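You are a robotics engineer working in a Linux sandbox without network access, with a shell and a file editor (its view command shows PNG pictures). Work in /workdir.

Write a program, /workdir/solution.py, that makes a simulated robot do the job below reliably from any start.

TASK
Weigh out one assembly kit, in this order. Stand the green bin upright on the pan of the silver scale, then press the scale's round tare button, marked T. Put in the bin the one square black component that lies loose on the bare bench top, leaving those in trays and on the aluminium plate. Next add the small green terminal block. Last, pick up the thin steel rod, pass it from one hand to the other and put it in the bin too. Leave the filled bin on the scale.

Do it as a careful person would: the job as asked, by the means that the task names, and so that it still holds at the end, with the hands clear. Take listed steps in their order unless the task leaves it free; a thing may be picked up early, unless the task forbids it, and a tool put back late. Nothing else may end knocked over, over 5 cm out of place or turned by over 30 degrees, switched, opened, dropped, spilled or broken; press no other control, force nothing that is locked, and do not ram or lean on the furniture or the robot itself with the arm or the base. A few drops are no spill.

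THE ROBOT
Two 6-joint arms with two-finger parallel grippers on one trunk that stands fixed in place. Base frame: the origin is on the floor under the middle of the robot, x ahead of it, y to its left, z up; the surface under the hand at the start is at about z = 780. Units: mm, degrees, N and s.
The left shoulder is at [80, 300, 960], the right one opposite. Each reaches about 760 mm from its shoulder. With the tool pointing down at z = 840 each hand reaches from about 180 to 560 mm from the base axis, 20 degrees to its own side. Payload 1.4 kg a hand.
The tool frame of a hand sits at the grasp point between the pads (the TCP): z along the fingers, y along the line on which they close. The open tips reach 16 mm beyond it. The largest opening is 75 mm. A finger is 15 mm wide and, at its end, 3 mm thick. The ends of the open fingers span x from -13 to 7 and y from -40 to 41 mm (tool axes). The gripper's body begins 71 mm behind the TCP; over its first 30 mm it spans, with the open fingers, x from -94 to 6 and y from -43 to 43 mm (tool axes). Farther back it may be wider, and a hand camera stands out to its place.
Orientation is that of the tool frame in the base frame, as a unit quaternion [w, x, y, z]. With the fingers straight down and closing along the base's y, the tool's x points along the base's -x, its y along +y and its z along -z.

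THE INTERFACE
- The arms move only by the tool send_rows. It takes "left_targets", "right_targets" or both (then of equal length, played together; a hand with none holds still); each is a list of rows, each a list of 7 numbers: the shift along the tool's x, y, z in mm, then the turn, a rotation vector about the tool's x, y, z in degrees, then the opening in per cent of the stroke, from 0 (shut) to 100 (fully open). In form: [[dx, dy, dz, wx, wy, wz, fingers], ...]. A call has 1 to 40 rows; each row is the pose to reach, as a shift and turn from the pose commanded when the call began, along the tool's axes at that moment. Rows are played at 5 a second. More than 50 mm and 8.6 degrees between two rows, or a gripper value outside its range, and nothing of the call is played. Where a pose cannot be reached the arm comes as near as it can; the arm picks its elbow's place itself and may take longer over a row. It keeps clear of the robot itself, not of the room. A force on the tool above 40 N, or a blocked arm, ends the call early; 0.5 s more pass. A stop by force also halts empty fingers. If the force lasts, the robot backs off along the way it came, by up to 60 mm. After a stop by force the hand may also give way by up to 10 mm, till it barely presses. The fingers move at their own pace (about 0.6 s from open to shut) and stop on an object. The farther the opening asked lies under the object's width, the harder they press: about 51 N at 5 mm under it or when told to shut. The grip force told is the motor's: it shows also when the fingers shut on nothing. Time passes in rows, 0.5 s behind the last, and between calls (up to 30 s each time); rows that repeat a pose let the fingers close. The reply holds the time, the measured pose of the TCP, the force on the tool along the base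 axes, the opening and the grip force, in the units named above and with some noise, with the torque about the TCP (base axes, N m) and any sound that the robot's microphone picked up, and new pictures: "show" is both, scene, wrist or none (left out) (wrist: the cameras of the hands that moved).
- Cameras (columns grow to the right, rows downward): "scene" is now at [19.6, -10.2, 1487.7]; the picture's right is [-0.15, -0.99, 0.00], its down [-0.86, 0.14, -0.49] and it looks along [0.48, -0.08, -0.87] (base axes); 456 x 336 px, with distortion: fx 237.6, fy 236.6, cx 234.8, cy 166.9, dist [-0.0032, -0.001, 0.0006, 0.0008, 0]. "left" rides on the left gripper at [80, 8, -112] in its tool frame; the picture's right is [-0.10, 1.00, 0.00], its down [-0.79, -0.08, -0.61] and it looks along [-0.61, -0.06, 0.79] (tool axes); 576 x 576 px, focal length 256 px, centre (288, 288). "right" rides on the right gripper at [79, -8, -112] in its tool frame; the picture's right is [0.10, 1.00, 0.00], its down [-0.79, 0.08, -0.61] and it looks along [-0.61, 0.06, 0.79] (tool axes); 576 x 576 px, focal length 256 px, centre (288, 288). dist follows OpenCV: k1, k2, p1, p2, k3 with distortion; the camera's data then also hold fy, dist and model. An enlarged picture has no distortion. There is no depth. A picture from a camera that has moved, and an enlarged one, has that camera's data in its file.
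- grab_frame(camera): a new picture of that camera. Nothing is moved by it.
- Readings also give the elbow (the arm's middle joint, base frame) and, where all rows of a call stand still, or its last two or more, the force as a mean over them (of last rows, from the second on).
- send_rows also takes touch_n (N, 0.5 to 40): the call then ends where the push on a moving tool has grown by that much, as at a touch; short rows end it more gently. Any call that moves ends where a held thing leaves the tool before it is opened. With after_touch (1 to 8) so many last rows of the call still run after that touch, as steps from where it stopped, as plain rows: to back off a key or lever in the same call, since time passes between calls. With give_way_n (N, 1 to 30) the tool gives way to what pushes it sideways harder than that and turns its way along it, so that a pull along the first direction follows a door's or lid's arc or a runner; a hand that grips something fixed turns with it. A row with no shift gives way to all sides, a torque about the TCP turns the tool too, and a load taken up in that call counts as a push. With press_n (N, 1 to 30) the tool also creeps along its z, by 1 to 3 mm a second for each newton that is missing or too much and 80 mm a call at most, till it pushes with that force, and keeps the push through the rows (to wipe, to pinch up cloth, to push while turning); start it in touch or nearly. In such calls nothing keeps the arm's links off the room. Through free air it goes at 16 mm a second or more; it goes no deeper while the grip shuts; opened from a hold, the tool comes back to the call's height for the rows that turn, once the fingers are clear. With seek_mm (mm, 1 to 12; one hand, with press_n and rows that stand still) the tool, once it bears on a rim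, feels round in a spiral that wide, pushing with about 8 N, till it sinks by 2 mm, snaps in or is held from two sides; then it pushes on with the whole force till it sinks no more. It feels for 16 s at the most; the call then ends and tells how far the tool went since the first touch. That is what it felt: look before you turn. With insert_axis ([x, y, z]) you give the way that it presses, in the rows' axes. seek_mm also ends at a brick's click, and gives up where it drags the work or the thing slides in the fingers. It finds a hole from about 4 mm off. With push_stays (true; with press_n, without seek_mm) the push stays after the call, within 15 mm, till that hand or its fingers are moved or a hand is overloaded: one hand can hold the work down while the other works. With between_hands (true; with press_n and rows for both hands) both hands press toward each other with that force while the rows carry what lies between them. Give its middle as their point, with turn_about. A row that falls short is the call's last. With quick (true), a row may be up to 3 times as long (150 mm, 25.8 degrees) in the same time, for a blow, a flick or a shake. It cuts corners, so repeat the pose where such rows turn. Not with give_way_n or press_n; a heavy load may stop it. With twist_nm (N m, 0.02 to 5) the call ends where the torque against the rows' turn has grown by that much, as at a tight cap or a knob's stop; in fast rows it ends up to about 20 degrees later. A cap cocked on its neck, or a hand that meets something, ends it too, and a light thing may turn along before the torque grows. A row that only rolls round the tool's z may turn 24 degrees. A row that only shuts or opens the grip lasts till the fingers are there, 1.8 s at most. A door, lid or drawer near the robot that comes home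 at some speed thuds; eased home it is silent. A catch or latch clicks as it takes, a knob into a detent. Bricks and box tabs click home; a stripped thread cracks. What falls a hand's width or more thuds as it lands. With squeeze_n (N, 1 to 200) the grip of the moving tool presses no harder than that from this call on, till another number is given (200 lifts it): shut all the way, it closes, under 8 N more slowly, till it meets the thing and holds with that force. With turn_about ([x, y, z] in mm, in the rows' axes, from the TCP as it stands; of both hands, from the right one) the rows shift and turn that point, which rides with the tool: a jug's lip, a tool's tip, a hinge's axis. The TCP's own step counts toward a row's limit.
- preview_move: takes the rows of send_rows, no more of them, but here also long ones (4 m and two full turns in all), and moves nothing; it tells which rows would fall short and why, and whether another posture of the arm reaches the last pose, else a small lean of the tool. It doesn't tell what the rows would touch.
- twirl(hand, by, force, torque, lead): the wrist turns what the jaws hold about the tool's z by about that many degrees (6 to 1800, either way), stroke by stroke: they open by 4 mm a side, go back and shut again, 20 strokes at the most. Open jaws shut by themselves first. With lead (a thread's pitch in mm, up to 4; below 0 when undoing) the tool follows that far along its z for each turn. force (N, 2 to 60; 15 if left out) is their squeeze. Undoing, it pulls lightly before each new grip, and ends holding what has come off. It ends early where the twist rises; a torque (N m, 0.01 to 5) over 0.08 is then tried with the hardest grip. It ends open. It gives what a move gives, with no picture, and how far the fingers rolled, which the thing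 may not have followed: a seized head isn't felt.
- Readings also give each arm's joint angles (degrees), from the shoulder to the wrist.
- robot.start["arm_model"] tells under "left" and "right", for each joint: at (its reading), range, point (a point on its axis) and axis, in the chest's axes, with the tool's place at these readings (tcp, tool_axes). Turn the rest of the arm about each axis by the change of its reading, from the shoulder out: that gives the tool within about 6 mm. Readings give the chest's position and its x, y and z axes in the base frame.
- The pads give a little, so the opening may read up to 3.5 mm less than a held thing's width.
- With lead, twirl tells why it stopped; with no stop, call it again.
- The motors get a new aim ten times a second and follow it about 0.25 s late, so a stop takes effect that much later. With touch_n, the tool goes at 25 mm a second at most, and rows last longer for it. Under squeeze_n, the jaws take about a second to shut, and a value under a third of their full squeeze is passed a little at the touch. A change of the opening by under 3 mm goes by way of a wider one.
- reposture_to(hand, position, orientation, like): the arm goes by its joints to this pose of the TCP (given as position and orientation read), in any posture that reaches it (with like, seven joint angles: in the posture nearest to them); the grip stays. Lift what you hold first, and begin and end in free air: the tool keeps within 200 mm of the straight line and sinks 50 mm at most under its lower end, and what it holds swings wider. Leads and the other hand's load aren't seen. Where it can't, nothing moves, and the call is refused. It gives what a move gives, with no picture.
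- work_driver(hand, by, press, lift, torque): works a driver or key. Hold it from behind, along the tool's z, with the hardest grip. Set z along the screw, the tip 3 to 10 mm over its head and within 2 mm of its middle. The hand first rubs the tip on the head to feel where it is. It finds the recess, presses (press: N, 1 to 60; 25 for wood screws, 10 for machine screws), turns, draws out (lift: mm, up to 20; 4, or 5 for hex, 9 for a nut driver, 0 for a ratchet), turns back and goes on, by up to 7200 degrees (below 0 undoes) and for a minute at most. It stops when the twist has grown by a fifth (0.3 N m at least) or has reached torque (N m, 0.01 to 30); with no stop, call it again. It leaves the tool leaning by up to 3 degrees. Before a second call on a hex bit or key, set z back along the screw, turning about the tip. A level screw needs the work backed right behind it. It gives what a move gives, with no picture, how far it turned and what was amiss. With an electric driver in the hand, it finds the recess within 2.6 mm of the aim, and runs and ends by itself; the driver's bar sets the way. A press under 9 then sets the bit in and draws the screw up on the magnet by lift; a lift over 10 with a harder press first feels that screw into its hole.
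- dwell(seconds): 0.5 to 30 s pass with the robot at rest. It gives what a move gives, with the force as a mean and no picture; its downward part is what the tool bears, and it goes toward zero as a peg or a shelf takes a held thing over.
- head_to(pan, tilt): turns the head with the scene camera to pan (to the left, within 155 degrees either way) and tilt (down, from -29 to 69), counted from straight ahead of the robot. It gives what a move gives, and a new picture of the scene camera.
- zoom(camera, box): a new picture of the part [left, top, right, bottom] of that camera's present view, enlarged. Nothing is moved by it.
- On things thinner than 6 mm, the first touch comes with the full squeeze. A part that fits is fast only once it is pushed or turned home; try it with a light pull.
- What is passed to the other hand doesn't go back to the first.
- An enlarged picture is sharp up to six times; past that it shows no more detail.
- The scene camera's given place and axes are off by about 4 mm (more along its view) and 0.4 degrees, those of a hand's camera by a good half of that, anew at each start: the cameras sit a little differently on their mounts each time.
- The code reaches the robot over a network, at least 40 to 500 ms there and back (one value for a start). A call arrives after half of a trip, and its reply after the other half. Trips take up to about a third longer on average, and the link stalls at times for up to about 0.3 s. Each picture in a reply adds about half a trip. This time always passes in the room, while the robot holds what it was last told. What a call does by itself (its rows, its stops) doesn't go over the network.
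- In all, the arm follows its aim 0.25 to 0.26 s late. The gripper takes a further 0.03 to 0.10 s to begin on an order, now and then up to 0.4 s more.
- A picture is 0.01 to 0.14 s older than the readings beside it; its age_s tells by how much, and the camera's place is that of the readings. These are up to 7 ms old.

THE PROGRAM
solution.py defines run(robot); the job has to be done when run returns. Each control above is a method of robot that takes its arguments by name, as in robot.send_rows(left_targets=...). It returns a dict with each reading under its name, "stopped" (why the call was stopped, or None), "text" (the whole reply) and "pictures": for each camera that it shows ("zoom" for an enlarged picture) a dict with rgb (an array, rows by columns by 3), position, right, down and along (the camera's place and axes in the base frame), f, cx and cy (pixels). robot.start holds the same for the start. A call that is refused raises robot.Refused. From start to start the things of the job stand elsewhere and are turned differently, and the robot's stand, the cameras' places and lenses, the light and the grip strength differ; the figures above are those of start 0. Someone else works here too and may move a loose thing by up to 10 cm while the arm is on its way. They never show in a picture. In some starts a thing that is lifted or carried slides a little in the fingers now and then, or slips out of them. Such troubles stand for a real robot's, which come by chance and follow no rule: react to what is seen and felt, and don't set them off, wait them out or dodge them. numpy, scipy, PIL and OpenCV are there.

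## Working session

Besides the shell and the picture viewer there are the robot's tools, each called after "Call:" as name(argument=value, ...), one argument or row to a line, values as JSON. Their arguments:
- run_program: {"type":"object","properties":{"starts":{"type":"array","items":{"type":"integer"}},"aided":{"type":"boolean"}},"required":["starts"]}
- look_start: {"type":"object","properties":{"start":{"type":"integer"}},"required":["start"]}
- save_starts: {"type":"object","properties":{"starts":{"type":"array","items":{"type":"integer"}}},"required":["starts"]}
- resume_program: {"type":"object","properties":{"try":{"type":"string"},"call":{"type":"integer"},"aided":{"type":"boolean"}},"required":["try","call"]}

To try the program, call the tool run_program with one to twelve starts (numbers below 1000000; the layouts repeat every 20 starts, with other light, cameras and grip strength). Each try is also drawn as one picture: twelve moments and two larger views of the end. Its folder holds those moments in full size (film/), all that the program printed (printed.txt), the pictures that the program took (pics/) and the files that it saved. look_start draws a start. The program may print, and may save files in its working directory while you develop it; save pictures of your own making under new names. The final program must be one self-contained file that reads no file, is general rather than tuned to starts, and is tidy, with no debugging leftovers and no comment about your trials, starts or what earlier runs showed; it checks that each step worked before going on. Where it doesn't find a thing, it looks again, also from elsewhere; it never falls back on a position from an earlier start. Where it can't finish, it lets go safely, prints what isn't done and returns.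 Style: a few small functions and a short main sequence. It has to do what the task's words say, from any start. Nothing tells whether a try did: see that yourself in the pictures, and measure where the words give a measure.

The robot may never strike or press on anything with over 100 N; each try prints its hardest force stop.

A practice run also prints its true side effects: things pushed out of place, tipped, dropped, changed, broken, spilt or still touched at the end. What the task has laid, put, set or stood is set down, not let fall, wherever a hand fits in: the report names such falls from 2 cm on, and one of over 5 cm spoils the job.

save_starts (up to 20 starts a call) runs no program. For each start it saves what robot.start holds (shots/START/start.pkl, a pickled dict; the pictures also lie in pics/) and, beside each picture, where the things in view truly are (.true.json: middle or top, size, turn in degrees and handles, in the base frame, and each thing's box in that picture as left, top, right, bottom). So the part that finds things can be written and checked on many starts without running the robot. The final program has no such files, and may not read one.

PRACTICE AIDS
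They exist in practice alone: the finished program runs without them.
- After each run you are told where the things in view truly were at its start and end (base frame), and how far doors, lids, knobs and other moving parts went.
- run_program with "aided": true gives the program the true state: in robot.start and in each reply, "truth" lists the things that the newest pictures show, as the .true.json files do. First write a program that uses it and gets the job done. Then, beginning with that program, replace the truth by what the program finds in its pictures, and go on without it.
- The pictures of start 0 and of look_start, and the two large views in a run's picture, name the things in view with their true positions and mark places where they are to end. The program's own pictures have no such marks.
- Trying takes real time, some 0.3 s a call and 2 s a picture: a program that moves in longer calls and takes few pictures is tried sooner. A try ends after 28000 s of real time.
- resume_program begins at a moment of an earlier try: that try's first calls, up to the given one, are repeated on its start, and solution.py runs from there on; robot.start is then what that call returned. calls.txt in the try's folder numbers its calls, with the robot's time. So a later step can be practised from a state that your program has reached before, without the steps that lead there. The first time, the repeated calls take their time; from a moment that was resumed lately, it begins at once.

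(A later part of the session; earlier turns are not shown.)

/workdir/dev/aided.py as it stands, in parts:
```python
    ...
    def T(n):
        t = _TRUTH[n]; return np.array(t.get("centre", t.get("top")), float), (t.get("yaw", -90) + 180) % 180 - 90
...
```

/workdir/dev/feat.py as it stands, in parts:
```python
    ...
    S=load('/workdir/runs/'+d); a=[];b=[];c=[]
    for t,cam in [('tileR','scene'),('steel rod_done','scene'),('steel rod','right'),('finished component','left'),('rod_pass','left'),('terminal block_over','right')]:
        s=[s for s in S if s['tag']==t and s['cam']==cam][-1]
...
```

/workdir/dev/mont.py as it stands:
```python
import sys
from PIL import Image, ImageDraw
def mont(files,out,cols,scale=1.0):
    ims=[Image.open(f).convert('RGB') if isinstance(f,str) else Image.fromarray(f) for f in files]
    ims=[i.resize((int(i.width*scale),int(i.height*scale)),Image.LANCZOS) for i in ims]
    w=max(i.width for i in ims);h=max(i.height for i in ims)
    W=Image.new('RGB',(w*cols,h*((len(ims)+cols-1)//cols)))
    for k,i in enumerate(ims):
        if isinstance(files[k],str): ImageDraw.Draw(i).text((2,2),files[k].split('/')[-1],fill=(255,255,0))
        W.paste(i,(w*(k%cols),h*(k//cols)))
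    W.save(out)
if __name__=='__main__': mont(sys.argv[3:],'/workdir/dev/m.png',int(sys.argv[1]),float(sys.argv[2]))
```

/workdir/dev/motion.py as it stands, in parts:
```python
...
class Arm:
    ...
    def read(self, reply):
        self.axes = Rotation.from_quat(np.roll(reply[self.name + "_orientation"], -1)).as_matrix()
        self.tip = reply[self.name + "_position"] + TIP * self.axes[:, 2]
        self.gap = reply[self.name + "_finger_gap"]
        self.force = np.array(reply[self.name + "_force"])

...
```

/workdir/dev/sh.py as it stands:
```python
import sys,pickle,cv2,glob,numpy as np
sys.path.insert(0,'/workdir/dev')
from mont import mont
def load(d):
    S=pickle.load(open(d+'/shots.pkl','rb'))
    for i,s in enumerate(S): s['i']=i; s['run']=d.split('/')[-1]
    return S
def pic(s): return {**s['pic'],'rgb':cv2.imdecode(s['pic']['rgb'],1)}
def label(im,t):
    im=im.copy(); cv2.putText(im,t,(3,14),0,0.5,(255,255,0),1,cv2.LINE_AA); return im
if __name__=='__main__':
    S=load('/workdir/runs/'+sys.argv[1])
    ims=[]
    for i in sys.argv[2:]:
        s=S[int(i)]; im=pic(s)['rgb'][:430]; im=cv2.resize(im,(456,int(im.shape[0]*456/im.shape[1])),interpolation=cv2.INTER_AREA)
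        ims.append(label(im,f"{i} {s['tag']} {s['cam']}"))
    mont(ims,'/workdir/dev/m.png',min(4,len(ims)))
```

View /workdir/dev/m.png

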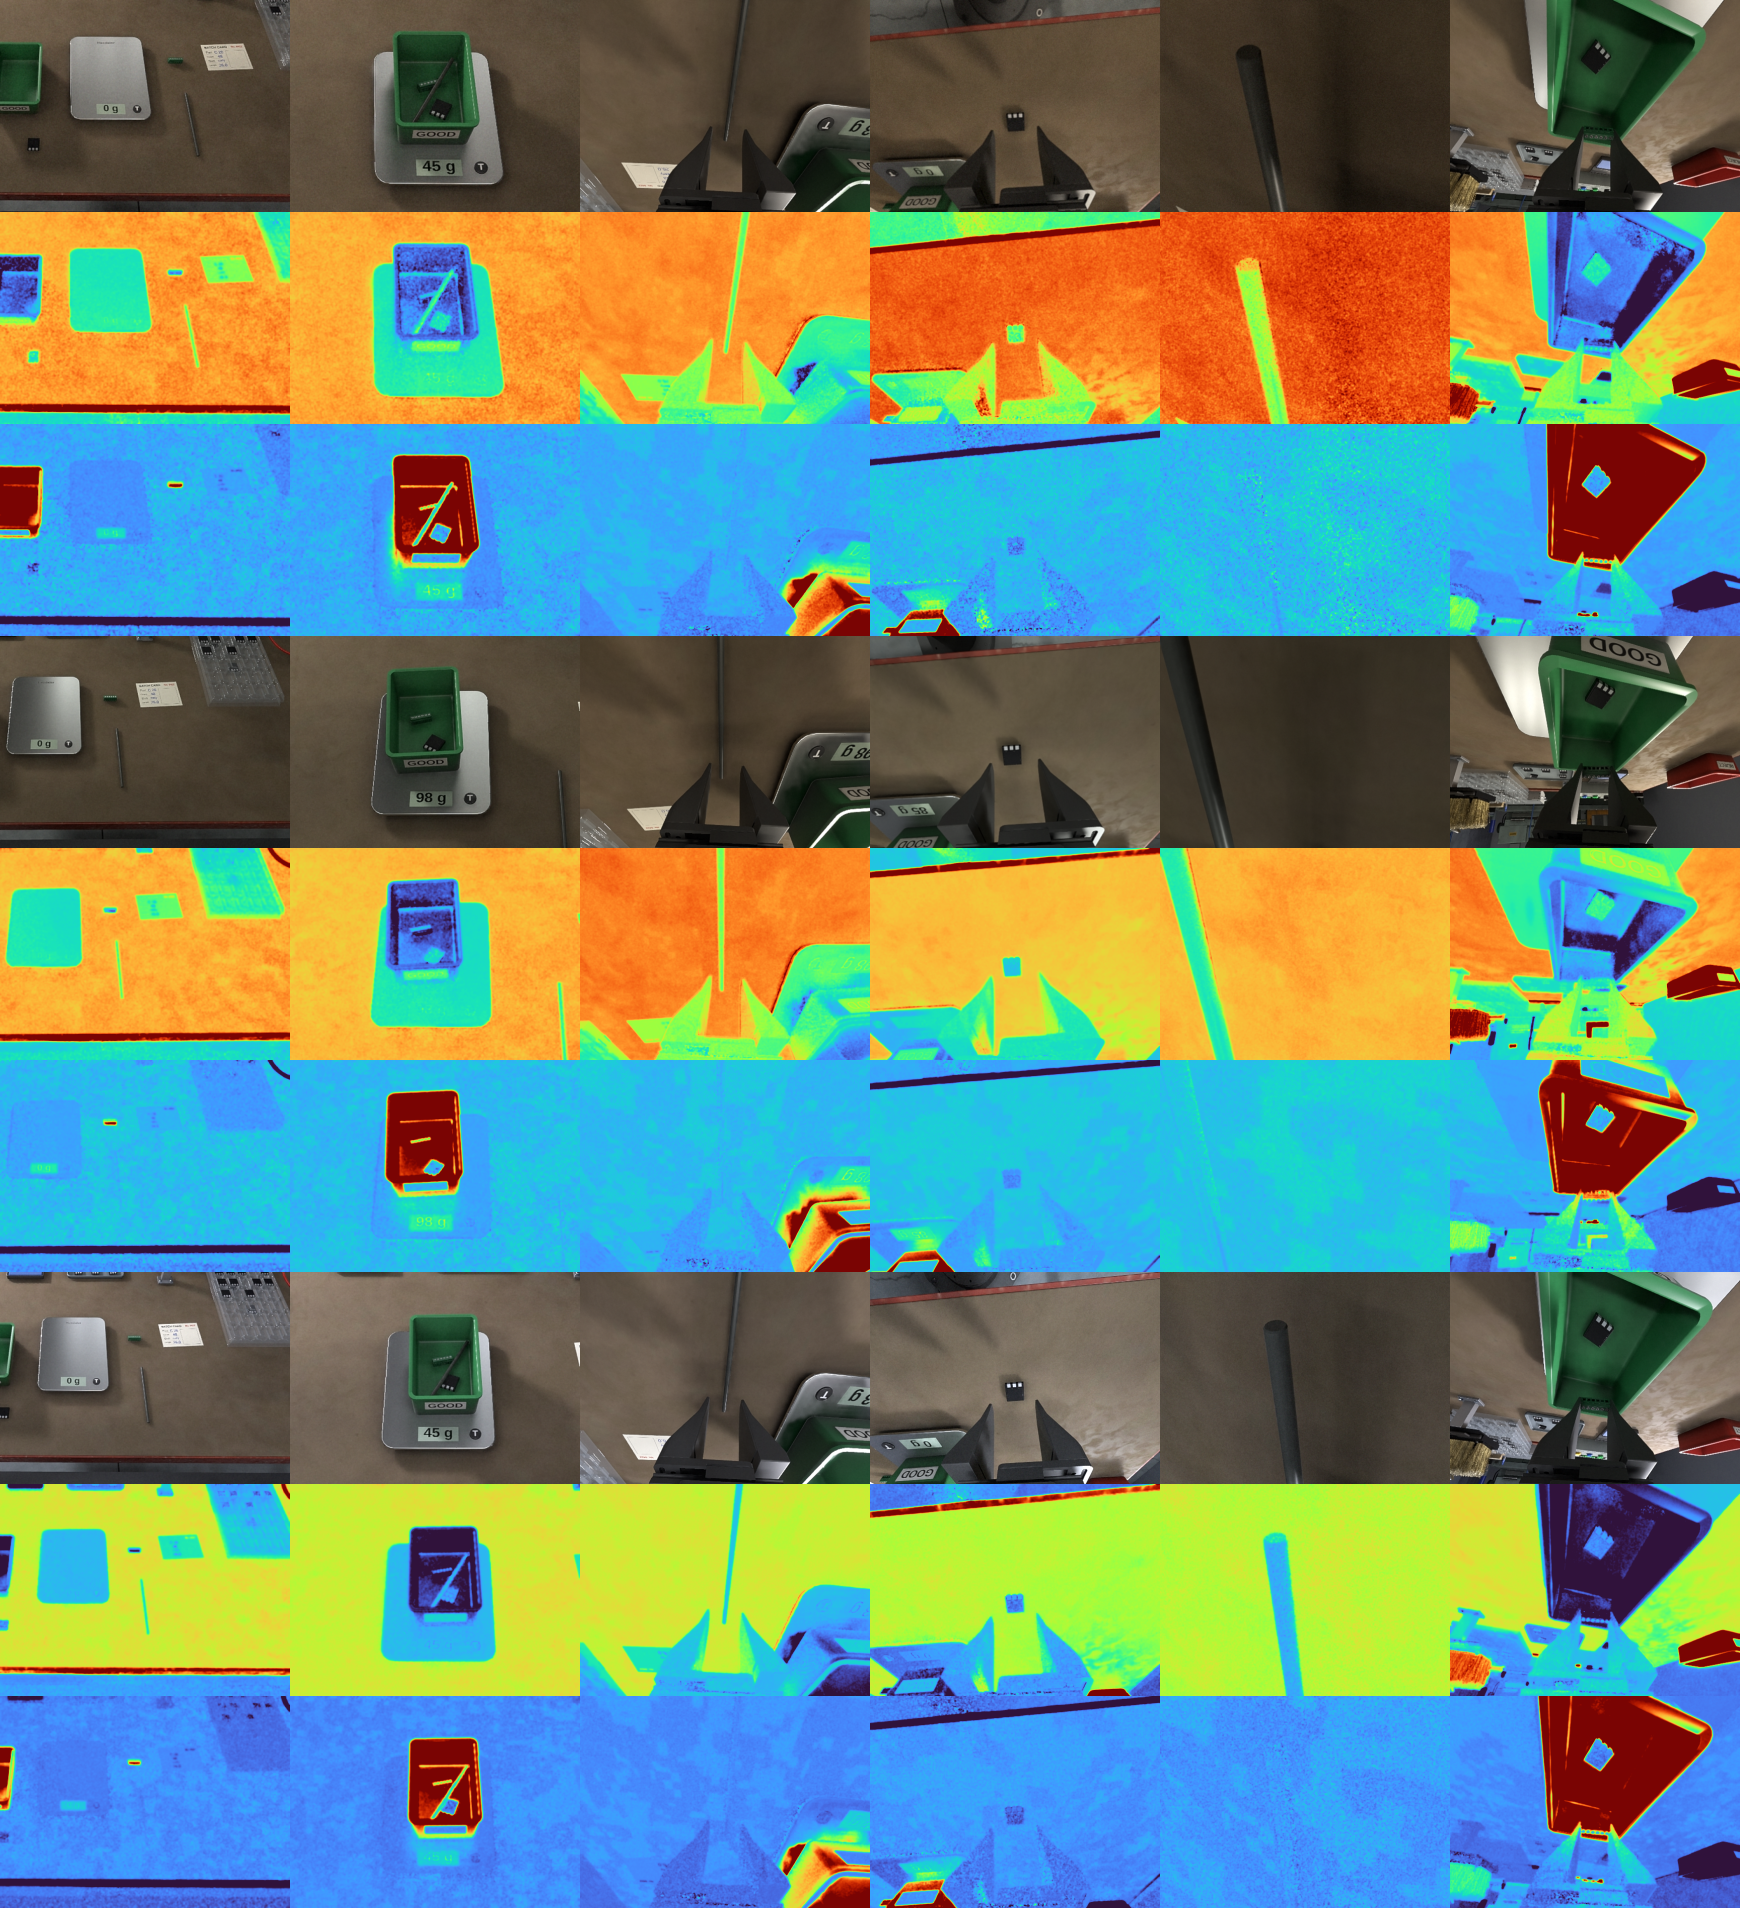

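```bash
cd /workdir; mkdir -p src; cat > src/1_base.py <<'E'
"""Weigh out one assembly kit: bin on the scale, tare, then component, terminal block and rod.

Lengths are in mm and angles in degrees, in the base frame. The head camera finds things. The arms
are soft and misread their own pose, so each approach is corrected with that hand's camera.
"""
from itertools import product
from typing import NamedTuple

import cv2
import numpy as np
from scipy.optimize import least_squares
from scipy.spatial import ConvexHull
from scipy.spatial.transform import Rotation

UP = np.array([0.0, 0.0, 1.0])
BENCH = 780.0   # height of the bench top
TIP = 16.0      # the fingertips lie this far beyond the TCP
STROKE = 75.0   # widest opening
REACH = 500.0   # shoulder to wrist, with the elbow still a little bent


class Unfinished(Exception):
    """A step could not be done."""


# ---------------------------------------------------------------- geometry

def turn(axis, degrees):
    return Rotation.from_euler(axis, degrees, degrees=True).as_matrix()


def attitude(yaw=0.0, pitch=0.0, roll=0.0):
    """Tool axes: fingers down, swung ahead by pitch and to the left by roll, then turned by yaw."""
    return turn("z", yaw) @ turn("x", roll) @ turn("y", 180 - pitch)


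def rotvec(matrix):
    return Rotation.from_matrix(matrix).as_rotvec(degrees=True)


def heading(vector):
    return np.degrees(np.arctan2(vector[1], vector[0]))


def wrap(degrees, period=360):
    return (degrees + period / 2) % period - period / 2


class Pose(NamedTuple):
    at: np.ndarray
    axes: np.ndarray = np.eye(3)

    @property
    def yaw(self):
        return heading(self.axes[:, 0])

    def place(self, local):
        return np.asarray(local) @ self.axes.T + self.at

    def local(self, points):
        return (points - self.at) @ self.axes


def slab(length, width, radius, *heights):
    """Points round a rectangle with rounded corners, at each of the heights."""
    arc = np.radians([0, 22.5, 45, 67.5, 90])
    corner = np.c_[length / 2 - radius * (1 - np.cos(arc)), width / 2 - radius * (1 - np.sin(arc))]
    return np.array([[sx * x, sy * y, z] for x, y in corner for sx, sy, z in product((1, -1), (1, -1), heights)])


class Thing(NamedTuple):
    name: str
    colour: str
    shape: np.ndarray   # points of its convex outline about its middle, the long side along x

    @property
    def half(self):
        return self.shape.max(axis=0)


BIN = Thing("green bin", "green", np.r_[slab(156, 106, 11, 29.5, 26), slab(143, 93, 7, -30)])
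SCALE = Thing("scale", "grey", slab(220, 170, 18, 9, 4))
COMPONENT = Thing("black component", "black", slab(26, 24, 1, 3, -3))
BLOCK = Thing("terminal block", "green", np.r_[slab(32, 11, 1, 2, -7), slab(32, 8, 1, 7)])
ROD = Thing("steel rod", "grey", slab(6, 6, 3, 72.5, -72.5)[:, ::-1])
SHELF = Pose(np.array([37.0, 0.0, 890.0])), np.array([115.0, 408.0, 12.0])   # the plate under the shoulders


def finger(opening, side):
    """Points along the edges of one finger, in tool axes from the fingertips."""
    back = np.arange(0.0, 88.0, 4.0)
    wide = np.interp(back, [0, 51, 61, 71], [7, 57, 72, 95])
    thick = np.interp(back, [0, 21, 48, 71], [3, 6, 15, 25])
    return np.concatenate([np.c_[x + 0 * back, side * (opening / 2 + y + 0 * back), -back]
                           for x, y in product((7, -wide), (0, thick))])
E
cat > src/2_vision.py <<'E'


# ---------------------------------------------------------------- pictures

class Picture:
    """One picture with its camera; `grey` is the warmth that this camera gives to a grey surface."""

    def __init__(self, data, grey=0.0):
        self.rgb, self.f, self.centre = data["rgb"], data["f"], np.array([data["cx"], data["cy"]]) - 0.5
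        self.camera = Pose(np.array(data["position"]), np.array([data["right"], data["down"], data["along"]]).T)
        red, self.light, blue = cv2.split(np.log(cv2.GaussianBlur(np.float32(self.rgb), (0, 0), 1.0) + 4))
        self.warmth = red - blue - grey
        self.green = self.light - (red + blue) / 2 > 0.3
        self.hidden = np.pad(np.zeros(np.subtract(blue.shape, 2), bool), 1, constant_values=True)

    def project(self, points):
        seen = self.camera.local(points)
        return self.f * seen[..., :2] / np.maximum(seen[..., 2:], 5) + self.centre

    def on_plane(self, pixels, height):
        rays = np.c_[(pixels - self.centre) / self.f, np.ones(len(pixels))] @ self.camera.axes.T
        return self.camera.at + rays * (height - self.camera.at[2]) / np.minimum(rays[:, 2:], -0.05)

    def cover(self, pixels):
        """Mask of the convex hull of the pixels."""
        hull = cv2.convexHull(np.int32(np.round(pixels)))
        return cv2.fillConvexPoly(np.zeros(self.hidden.shape, np.uint8), hull, 1) > 0

    def from_above(self, pose, ahead, across, per_mm):
        """Brightness of the patch round a pose, upright as seen from above."""
        x, y = np.mgrid[ahead:-ahead:-1 / per_mm, across:-across:-1 / per_mm] - 0.5 / per_mm
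        pixels = np.float32(self.project(pose.place(np.dstack([x, y, 0 * x]))))
        return cv2.remap(cv2.cvtColor(self.rgb, cv2.COLOR_RGB2GRAY), pixels, None, cv2.INTER_LINEAR)


def grow(mask, pixels):
    return cv2.distanceTransform(np.uint8(~mask), cv2.DIST_L2, 5) <= pixels


def patches(picture, thing, near):
    """Outlines of the patches of the thing's colour, and the mask of all that could hide a part of it."""
    hidden, mask = picture.hidden, picture.green
    if thing.colour != "green":
        mask, hidden = picture.warmth < 0.18, hidden | grow(picture.green, 4)
    if thing in (COMPONENT, ROD):
        broad = 1.7 * thing.half[1] * picture.f / max(picture.camera.local(near.place(thing.shape))[:, 2].min(), 50) + 2
        hidden = hidden | grow(~grow(~mask, broad), broad + 2)
    outlines, _ = cv2.findContours(np.uint8(mask & ~hidden), cv2.RETR_EXTERNAL, cv2.CHAIN_APPROX_NONE)
    return [outline[:, 0] for outline in outlines if cv2.contourArea(outline) > 40], hidden


def fit(picture, thing, edge, start, pivot, slack):
    """The pose whose outline runs through the edge pixels; slack is the doubt in x, y, z, tilts and yaw."""
    def posed(change):
        tilt = Rotation.from_rotvec([*change[3:5], 0], degrees=True).as_matrix()
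        return Pose(pivot + tilt @ (start.at + change[:3] - pivot), tilt @ turn("z", change[5]) @ start.axes)

    def misfit(change, softness):
        sides = ConvexHull(picture.project(posed(change).place(thing.shape))).equations
        off = (edge @ sides[:, :2].T + sides[:, 2]).max(axis=1) / softness
        return np.r_[np.sign(off) * softness * np.sqrt(np.log1p(off ** 2) * 40 / len(edge)), change / slack]

    change = np.zeros(6)
    for softness in (10, 1):
        change = least_squares(misfit, change, args=(softness,), max_nfev=25, ftol=1e-4).x
    return posed(change)


def locate(picture, thing, near, pivot=None, slack=(50, 50, 0.1, 0.1, 0.1, 30)):
    """The pose of the thing, at about the height of the pose `near`, or None if no patch has its shape."""
    outlines, hidden = patches(picture, thing, near)
    doubtful, best, found = grow(hidden, 2), 0.7, None
    for outline in outlines:
        patch = picture.cover(outline) & ~hidden
        outer = grow(~picture.cover(outline), 4) & ~doubtful
        edge = outline[outer[outline[:, 1], outline[:, 0]]]
        if len(edge) < 20 or thing.colour == "black" and np.median(picture.light[patch]) > np.median(picture.light[grow(patch, 12) & ~patch]) - 0.3:
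            continue
        middle, sides, yaw = cv2.minAreaRect(np.float32(picture.on_plane(outline, near.at[2])[:, :2]))
        guess = Pose(np.array([*middle, near.at[2]]), turn("z", wrap(yaw + 90 * (sides[1] > sides[0]), 180)))
        for start in (near, guess):
            model = picture.cover(picture.project(start.place(thing.shape))) & ~hidden
            if not 0.4 < model.sum() / patch.sum() < 2.5 or not (grow(model, 60) & patch).any():
                continue
            pose = fit(picture, thing, edge[::1 + len(edge) // 150], start, near.at if pivot is None else pivot, np.array(slack))
            corners = picture.project(pose.place(thing.shape))
            model = picture.cover(corners) & ~hidden
            match = (model & patch).sum() / max((model | patch).sum(), 0.6 * ConvexHull(corners).volume)
            if match > best:
                best, found = match, pose
                picture.dbg = match, edge  #DBG
    return found
E
sed -i 's/if thing in (COMPONENT, ROD):/if thing is COMPONENT or thing is ROD:/' src/2_vision.py
cat > dev/ev.py <<'E'
from sh import *
import time
exec(open('/workdir/src/1_base.py').read()+open('/workdir/src/2_vision.py').read())
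np.set_printoptions(precision=1,suppress=True,linewidth=200)
NAMES={'good bin':BIN,'parts scale':SCALE,'finished component':COMPONENT,'terminal block':BLOCK,'steel rod':ROD}
def tool(s,h):
    A=Rotation.from_quat(np.roll(s['last'][h+'_orientation'],-1)).as_matrix()
    return Pose(s['last'][h+'_position']+TIP*A[:,2],A)
def greys(d,S):
    from PIL import Image
    g={}
    p=Picture(pic(S[0])); u,v=np.int32(p.project(np.array([100,0,900.]))); g['scene']=np.median(p.warmth[v-10:v+10,u-30:u+30])
    for h in('left','right'):
        L=[s for s in S if s['cam']==h and s['kind']!='zoom']
        g[h]=np.median(Picture(pic(L[0])).warmth[500:560,240:340]) if L else 0
    return g
def P(s,g):
    p=Picture(pic(s),g[s['cam']])
    if s['cam']!='scene':
        for side in(1,-1): p.hidden|=grow(p.cover(p.project(tool(s,s['cam']).place(finger(s['last'][s['cam']+'_finger_gap'],side)))),p.f*0.025)
    return p
def true(s,n):
    t=s['truth'][n]; return Pose(np.array(t['centre']),turn('z',wrap(t['yaw']+(0 if n=='terminal block' else 90),180)))
def draw(p,thing,pose,t):
    im=(255*(p.rgb/255.)**.7).astype(np.uint8); im[p.hidden]//=2
    if pose is not None:
        cv2.polylines(im,[np.int32(cv2.convexHull(np.float32(p.project(pose.place(thing.shape))))*16)],True,(255,0,255),1,cv2.LINE_AA,4)
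        e=p.dbg[1][::3]; im[e[:,1],e[:,0]]=(255,255,0)
    return label(im[:336] if im.shape[0]>400 and 'rod_' not in t else im,t)
E
cat > dev/ev1.py <<'E'
from ev import *
jobs={'scale':[('tileR','scene'),('scale','scene'),('tared','scene')],'bin':[('tileL','scene'),('bin','scene'),('tared','scene'),('steel rod_done','scene'),('bin','left'),('finished component_over','left'),('terminal block_over','right'),('steel rod_over','left')],
'component':[('tileL','scene'),('tileR','scene'),('finished component','scene'),('finished component','left'),('finished component_low','left')],'block':[('tileR','scene'),('terminal block','scene'),('terminal block','right'),('terminal block_low','right')],'rod':[('tileR','scene'),('steel rod','scene'),('steel rod','right'),('steel rod_low','right')]}
k=sys.argv[1]; n=[x for x in NAMES if k in x][0]; ims=[]
D=[(d,load(d)) for d in sorted(glob.glob('/workdir/runs/00[56]_*'))]
for t,c in jobs[k]:
    o=[];t0=time.time()
    for d,S in D:
        g=greys(d,S); s=[s for s in S if s['tag']==t and s['cam']==c][-1]; p=P(s,g); T=true(s,n)
        r=locate(p,NAMES[n],T) if c=='scene' else locate(p,NAMES[n],T,tool(s,c).at,(50,50,1,2,2,30) if k=='bin' else (50,50,.1,.1,.1,30))
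        o.append('None' if r is None else '%s %.1f %s%.2f'%(r.at-T.at,wrap(r.yaw-T.yaw,180),np.degrees(r.axes[:2,2]) if c!='scene' and k=='bin' else '',p.dbg[0]))
        if c!='scene' or t=='tared': ims.append(draw(p,NAMES[n],r,s['run']+' '+t))
    print(t,c,'%.1fs'%((time.time()-t0)/len(D)),' | '.join(o).replace('  ',' '))
mont(ims,'/workdir/dev/m.png',7,0.46)
E
cd dev; for k in scale component block rod bin; do python3 ev1.py $k; done
```

```text
tileR scene 0.2s [11.6 -2.1 0. ] -0.0 0.98 | [-5.2 3.8 -0. ] 0.2 0.99 | [-0.5 -1.8 0. ] -0.4 0.98 | [-3.7 -0.9 -0. ] -0.2 0.98 | [0.6 4.7 0. ] 0.3 0.98 | [-4.9 -1.1 -0. ] -0.0 0.99 | [-2.9 -5.3 -0. ] -0.5 0.98
scale scene 0.1s [12.1 -2.1 -0. ] -0.1 0.98 | [-4.8 3.9 -0. ] 0.1 0.98 | [ 0.1 -2.1 0. ] -0.3 0.98 | [-1.5 -1.4 -0. ] -0.0 0.97 | [ 2.  4.6 -0. ] 0.3 0.98 | [-3.9 -0.9 -0. ] 0.3 0.98 | [-1.4 -5.4 -0. ] -0.5 0.98
tared scene 0.1s [12.9 -2.1 -0. ] 0.0 0.94 | [-4.  3.8 -0. ] 0.2 0.91 | [ 0.2 -2.  0. ] -0.2 0.93 | [-1.3 -1.3 -0. ] -0.3 0.93 | [2.1 4.6 0. ] 0.3 0.93 | [-3.6 -1.1 -0. ] 0.2 0.91 | [-0.7 -5.4 -0. ] -0.5 0.93
tileL scene 0.1s None | None | [-1.  2.8 -0. ] 1.9 0.78 | None | None | [-5.6 -0.1 -0. ] -1.7 0.76 | None
tileR scene 0.1s [11.6 -1.7 -0. ] 4.9 0.74 | [-7.5 4.2 -0. ] 19.3 0.73 | [-2.2 1.1 -0. ] 10.7 0.74 | None | None | [-4.9 -0. -0. ] 1.9 0.75 | [-3.8 -2.5 -0. ] -1.8 0.86
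finished component scene 0.1s [ 9.9 -1.6 -0. ] 6.5 0.87 | [-6.5 3.7 -0. ] 8.7 0.84 | [-2.3 0.7 -0. ] 4.2 0.89 | [-1.3 0.2 -0. ] -0.2 0.81 | [-1.1 4.4 -0. ] 10.9 0.83 | [-5.1 -1.9 -0. ] 4.4 0.87 | [-1.7 -5. -0. ] 8.1 0.85
finished component left 0.1s [ 2.6 -5.2 -0. ] -1.4 0.89 | [ 4.9 -1.6 -0. ] 2.2 0.90 | [ 2.2 0.6 -0. ] -1.4 0.90 | [-0.2 -2.3 -0. ] -0.9 0.88 | [-3.1 -5.5 -0. ] -2.4 0.90 | [ 2. -4.8 -0. ] -0.9 0.88 | [ 2.5 -2.1 -0. ] -1.3 0.87
finished component_low left 0.1s [ 2.9 -5.2 -0. ] -2.8 0.90 | [ 4.2 -2.1 -0. ] 1.7 0.90 | [ 1.7 -0. -0. ] 1.1 0.91 | [ 0. -3. -0.] -2.9 0.91 | [-4.5 -5.4 -0. ] -0.6 0.90 | None | [ 3.1 -1.9 -0. ] 0.0 0.88
tileR scene 0.0s None | None | None | None | None | None | None
terminal block scene 0.1s None | [-7.1 2.6 -0. ] 9.0 0.74 | [-5. -2.5 -0. ] 0.4 0.76 | None | None | [-6.1 -1.6 -0. ] 6.9 0.77 | None
terminal block right 0.1s None | [-1.8 0.8 -0. ] 12.5 0.74 | [-1.  4.6 -0. ] 7.2 0.77 | None | None | [-3.2 -1.2 -0. ] 3.9 0.75 | None
terminal block_low right 0.2s None | [-1.  0.3 -0. ] -8.4 0.74 | [-1.4 4.6 -0. ] 8.7 0.78 | None | [504.8 382.5 -0.2] 59.1 0.74 | [-1.8 0.1 -0. ] 13.8 0.79 | [944.9 451.7 -0.6] -14.5 0.74
tileR scene 0.1s [11.9 -2.7 -0. ] 0.0 0.86 | [-2.6 3. -0. ] 0.3 0.82 | [-0.9 -3.2 -0. ] -0.1 0.90 | [-0.1 1.1 -0. ] -0.2 0.87 | [ 4.6 3.7 -0. ] 0.4 0.87 | [-3. -1.7 -0. ] 0.2 0.82 | [ 0.1 -3.8 -0. ] -0.3 0.88
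steel rod scene 0.1s [11.7 -2.9 -0. ] -0.2 0.91 | [-4.  2.7 -0. ] 0.5 0.86 | [-2. -3.5 -0. ] -0.4 0.93 | [-5.6 0.9 -0. ] -0.1 0.91 | [ 2.8 3.1 -0. ] 0.3 0.93 | [-3.8 -1.8 -0. ] 0.3 0.86 | [-5.5 -3.9 -0. ] -0.4 0.92
steel rod right 0.1s [ 4.8 2.8 -0. ] 0.9 0.94 | [ 0.7 -3. -0. ] 1.4 0.94 | [-1.  4.9 -0. ] -1.2 0.96 | [ 0.6 -1.2 -0. ] -0.4 0.94 | [ 2.9 -7.9 0. ] 4.8 0.90 | [-1.2 -5.5 -0. ] 2.7 0.95 | [-2.8 2.5 -0. ] -0.1 0.97
steel rod_low right 0.1s [ 3.8 2.7 -0. ] 0.9 0.91 | [ 0.8 -2.4 -0. ] 1.5 0.93 | [-0.2 4.5 -0. ] -1.3 0.97 | [ 6.7 -0.4 0. ] -0.4 0.91 | [ 3.3 -5.6 0. ] 4.8 0.92 | [-0.2 -4.5 -0. ] 2.7 0.93 | [-3.  2.5 -0. ] -0.0 0.95
tileL scene 0.1s [15.5 -1.3 -0. ] 0.4 0.95 | [-7.4 4.2 -0. ] 0.8 0.93 | [ 2.3 0.3 -0. ] 0.1 0.96 | [-4.2 2.6 -0. ] 9.0 0.86 | [ 4.1 9.1 -0. ] 5.0 0.91 | [-7.5 -2.3 -0. ] 0.3 0.93 | [-6.1 -8.3 -0. ] -0.3 0.86
bin scene 0.1s [13.4 -1.4 -0. ] 0.8 0.97 | [-6.4 4.2 -0. ] 0.6 0.95 | [ 2.7 0.3 -0. ] -0.2 0.97 | [ 0.7 -5.2 -0. ] -0.5 0.89 | [ 0.8 8. -0. ] 4.2 0.93 | [-7.6 -2.2 -0. ] 0.0 0.94 | [-4.6 -3.2 -0. ] 4.1 0.88
tared scene 0.1s [19.7 -2. -0. ] -0.5 0.95 | [-5.9 3.1 -0. ] 0.3 0.92 | [ 0.9 -1.4 0. ] -1.3 0.94 | [-7.3 -1.6 -0. ] 0.2 0.92 | [ 8.8 5.3 -0. ] -0.4 0.95 | [-6.7 -0.4 -0. ] -0.2 0.93 | [-4.7 -5.1 -0. ] 0.2 0.91
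steel rod_done scene 0.1s [17.7 -1.8 -0. ] -0.5 0.97 | [-6.  3.3 -0. ] -0.1 0.92 | [ 1.3 -1.9 0. ] -0.8 0.95 | [-6.3 -2.2 -0. ] -0.1 0.91 | [ 1.6 4.7 -0. ] 0.2 0.95 | [-7. -0.3 -0. ] -0.6 0.93 | [-4.4 -5. -0. ] -0.4 0.90
bin left 0.1s [ 7.7 -4.3 1.3] -2.9 [0.3 1. ]0.94 | [ 9.1 -2.6 1.4] 2.7 [0.2 1. ]0.93 | [ 5.6 0.4 -2. ] -1.4 [ 1.6 -1.5]0.95 | [-0.7 -1.1 -0.7] -0.4 [ 0.4 -1.3]0.93 | [-1.6 -2.4 2.8] -2.8 [-2.5 2.3]0.93 | [ 4.7 -5.4 2.1] 0.5 [-0.4 1.2]0.92 | [ 1.5 -3.6 -0.6] -2.0 [2.1 0.1]0.91
finished component_over left 0.1s [ 16.9 -10.7  3. ] -3.4 [-4.4 4.8]0.87 | [20.7 -4.7 -0.2] 3.5 [1.7 2.2]0.88 | [16.3 -2.3 1.2] -1.1 [-2.1 4.7]0.90 | [ 2.8 -6.6 3.8] -0.3 [-3.1 2.6]0.88 | [ 12.4 -10.4  1.8] -2.7 [-2.1 2. ]0.88 | [18.3 -6.7 0.4] 1.2 [0.9 2.4]0.87 | [16.6 -1.6 0.6] -2.1 [0.5 0. ]0.89
terminal block_over right 0.1s [ 5. 10.6 1.8] 0.0 [ 0.2 -2.4]0.93 | [ 1.1 -0.7 1.7] 1.2 [0.3 2.2]0.99 | [-0.5 2.9 1.4] -1.9 [1.4 1.6]0.98 | [ 5. -4. -0.8] 0.3 [0.2 0.3]0.86 | [14.3 -8.5 -2.8] 2.5 [-1.2 4.6]0.91 | [ 3.3 -5.1 0.7] 1.7 [-0.5 1.8]0.98 | [-1.8 2.3 1. ] -0.5 [1.2 1.2]0.98
steel rod_over left 0.1s [15.5 -7.8 4.7] -3.9 [-4.  1.1]0.91 | [ 6.9 -5.4 3.7] 0.8 [0. 4.6]0.95 | [7.3 1.8 4.4] -4.6 [1.4 0.6]0.91 | [ 3.7 -2.3 3.5] -2.8 [0. 3.3]0.96 | [ 2.1 -10.9  3.4] -2.3 [-2.9 6.4]0.94 | [ 4.7 -6.9 3.2] -2.6 [-1.7 6.4]0.96 | [14.4 -1.7 -1.6] -2.3 [1.9 1.5]0.95
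```

```bash
cd /workdir; sed -i 's/cv2.split(np.log(cv2.GaussianBlur(np.float32(self.rgb), (0, 0), 1.0) + 4))/cv2.split(cv2.GaussianBlur(np.log(np.float32(self.rgb) + 4), (0, 0), 1.0))/' src/2_vision.py; cd dev; cat > ev2.py <<'E'
from ev import *
D=[(d,load(d)) for d in sorted(glob.glob('/workdir/runs/00[56]_*'))]
ims=[]
for t,c,n in [('terminal block','scene','terminal block'),('terminal block_low','right','terminal block'),('finished component','scene','finished component'),('bin','scene','good bin'),('bin','left','good bin'),('finished component_over','left','good bin')]:
    for d,S in [D[i] for i in (0,1,3,4,6)]:
        g=greys(d,S); s=[s for s in S if s['tag']==t and s['cam']==c][-1]; p=P(s,g); T=true(s,n); th=NAMES[n]
        r=locate(p,th,T) if c=='scene' or th is not BIN else locate(p,th,T,tool(s,c).at,(50,50,1,2,2,30))
        px=p.project((r or T).place(th.shape)); m=(px.min(0)+px.max(0))/2; w=min((px.max(0)-px.min(0)).max()*1.15+8,480); k=300/w
        M=np.array([[k,0,150-k*m[0]],[0,k,130-k*m[1]]])
        im=cv2.warpAffine((255*(p.rgb/255.)**.6).astype(np.uint8),M,(300,260),flags=cv2.INTER_CUBIC)
        for o in patches(p,th,T)[0]: cv2.polylines(im,[np.int32((o*k+M[:,2])*16)],True,(255,255,0),1,cv2.LINE_AA,4)
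        if r: cv2.polylines(im,[np.int32(cv2.convexHull(np.float32(px*k+M[:,2]))*16)],True,(255,0,255),1,cv2.LINE_AA,4)
        ims.append(im)
mont(ims,'/workdir/dev/m.png',5)
E
python3 ev2.py
```

```text
(no output)
```

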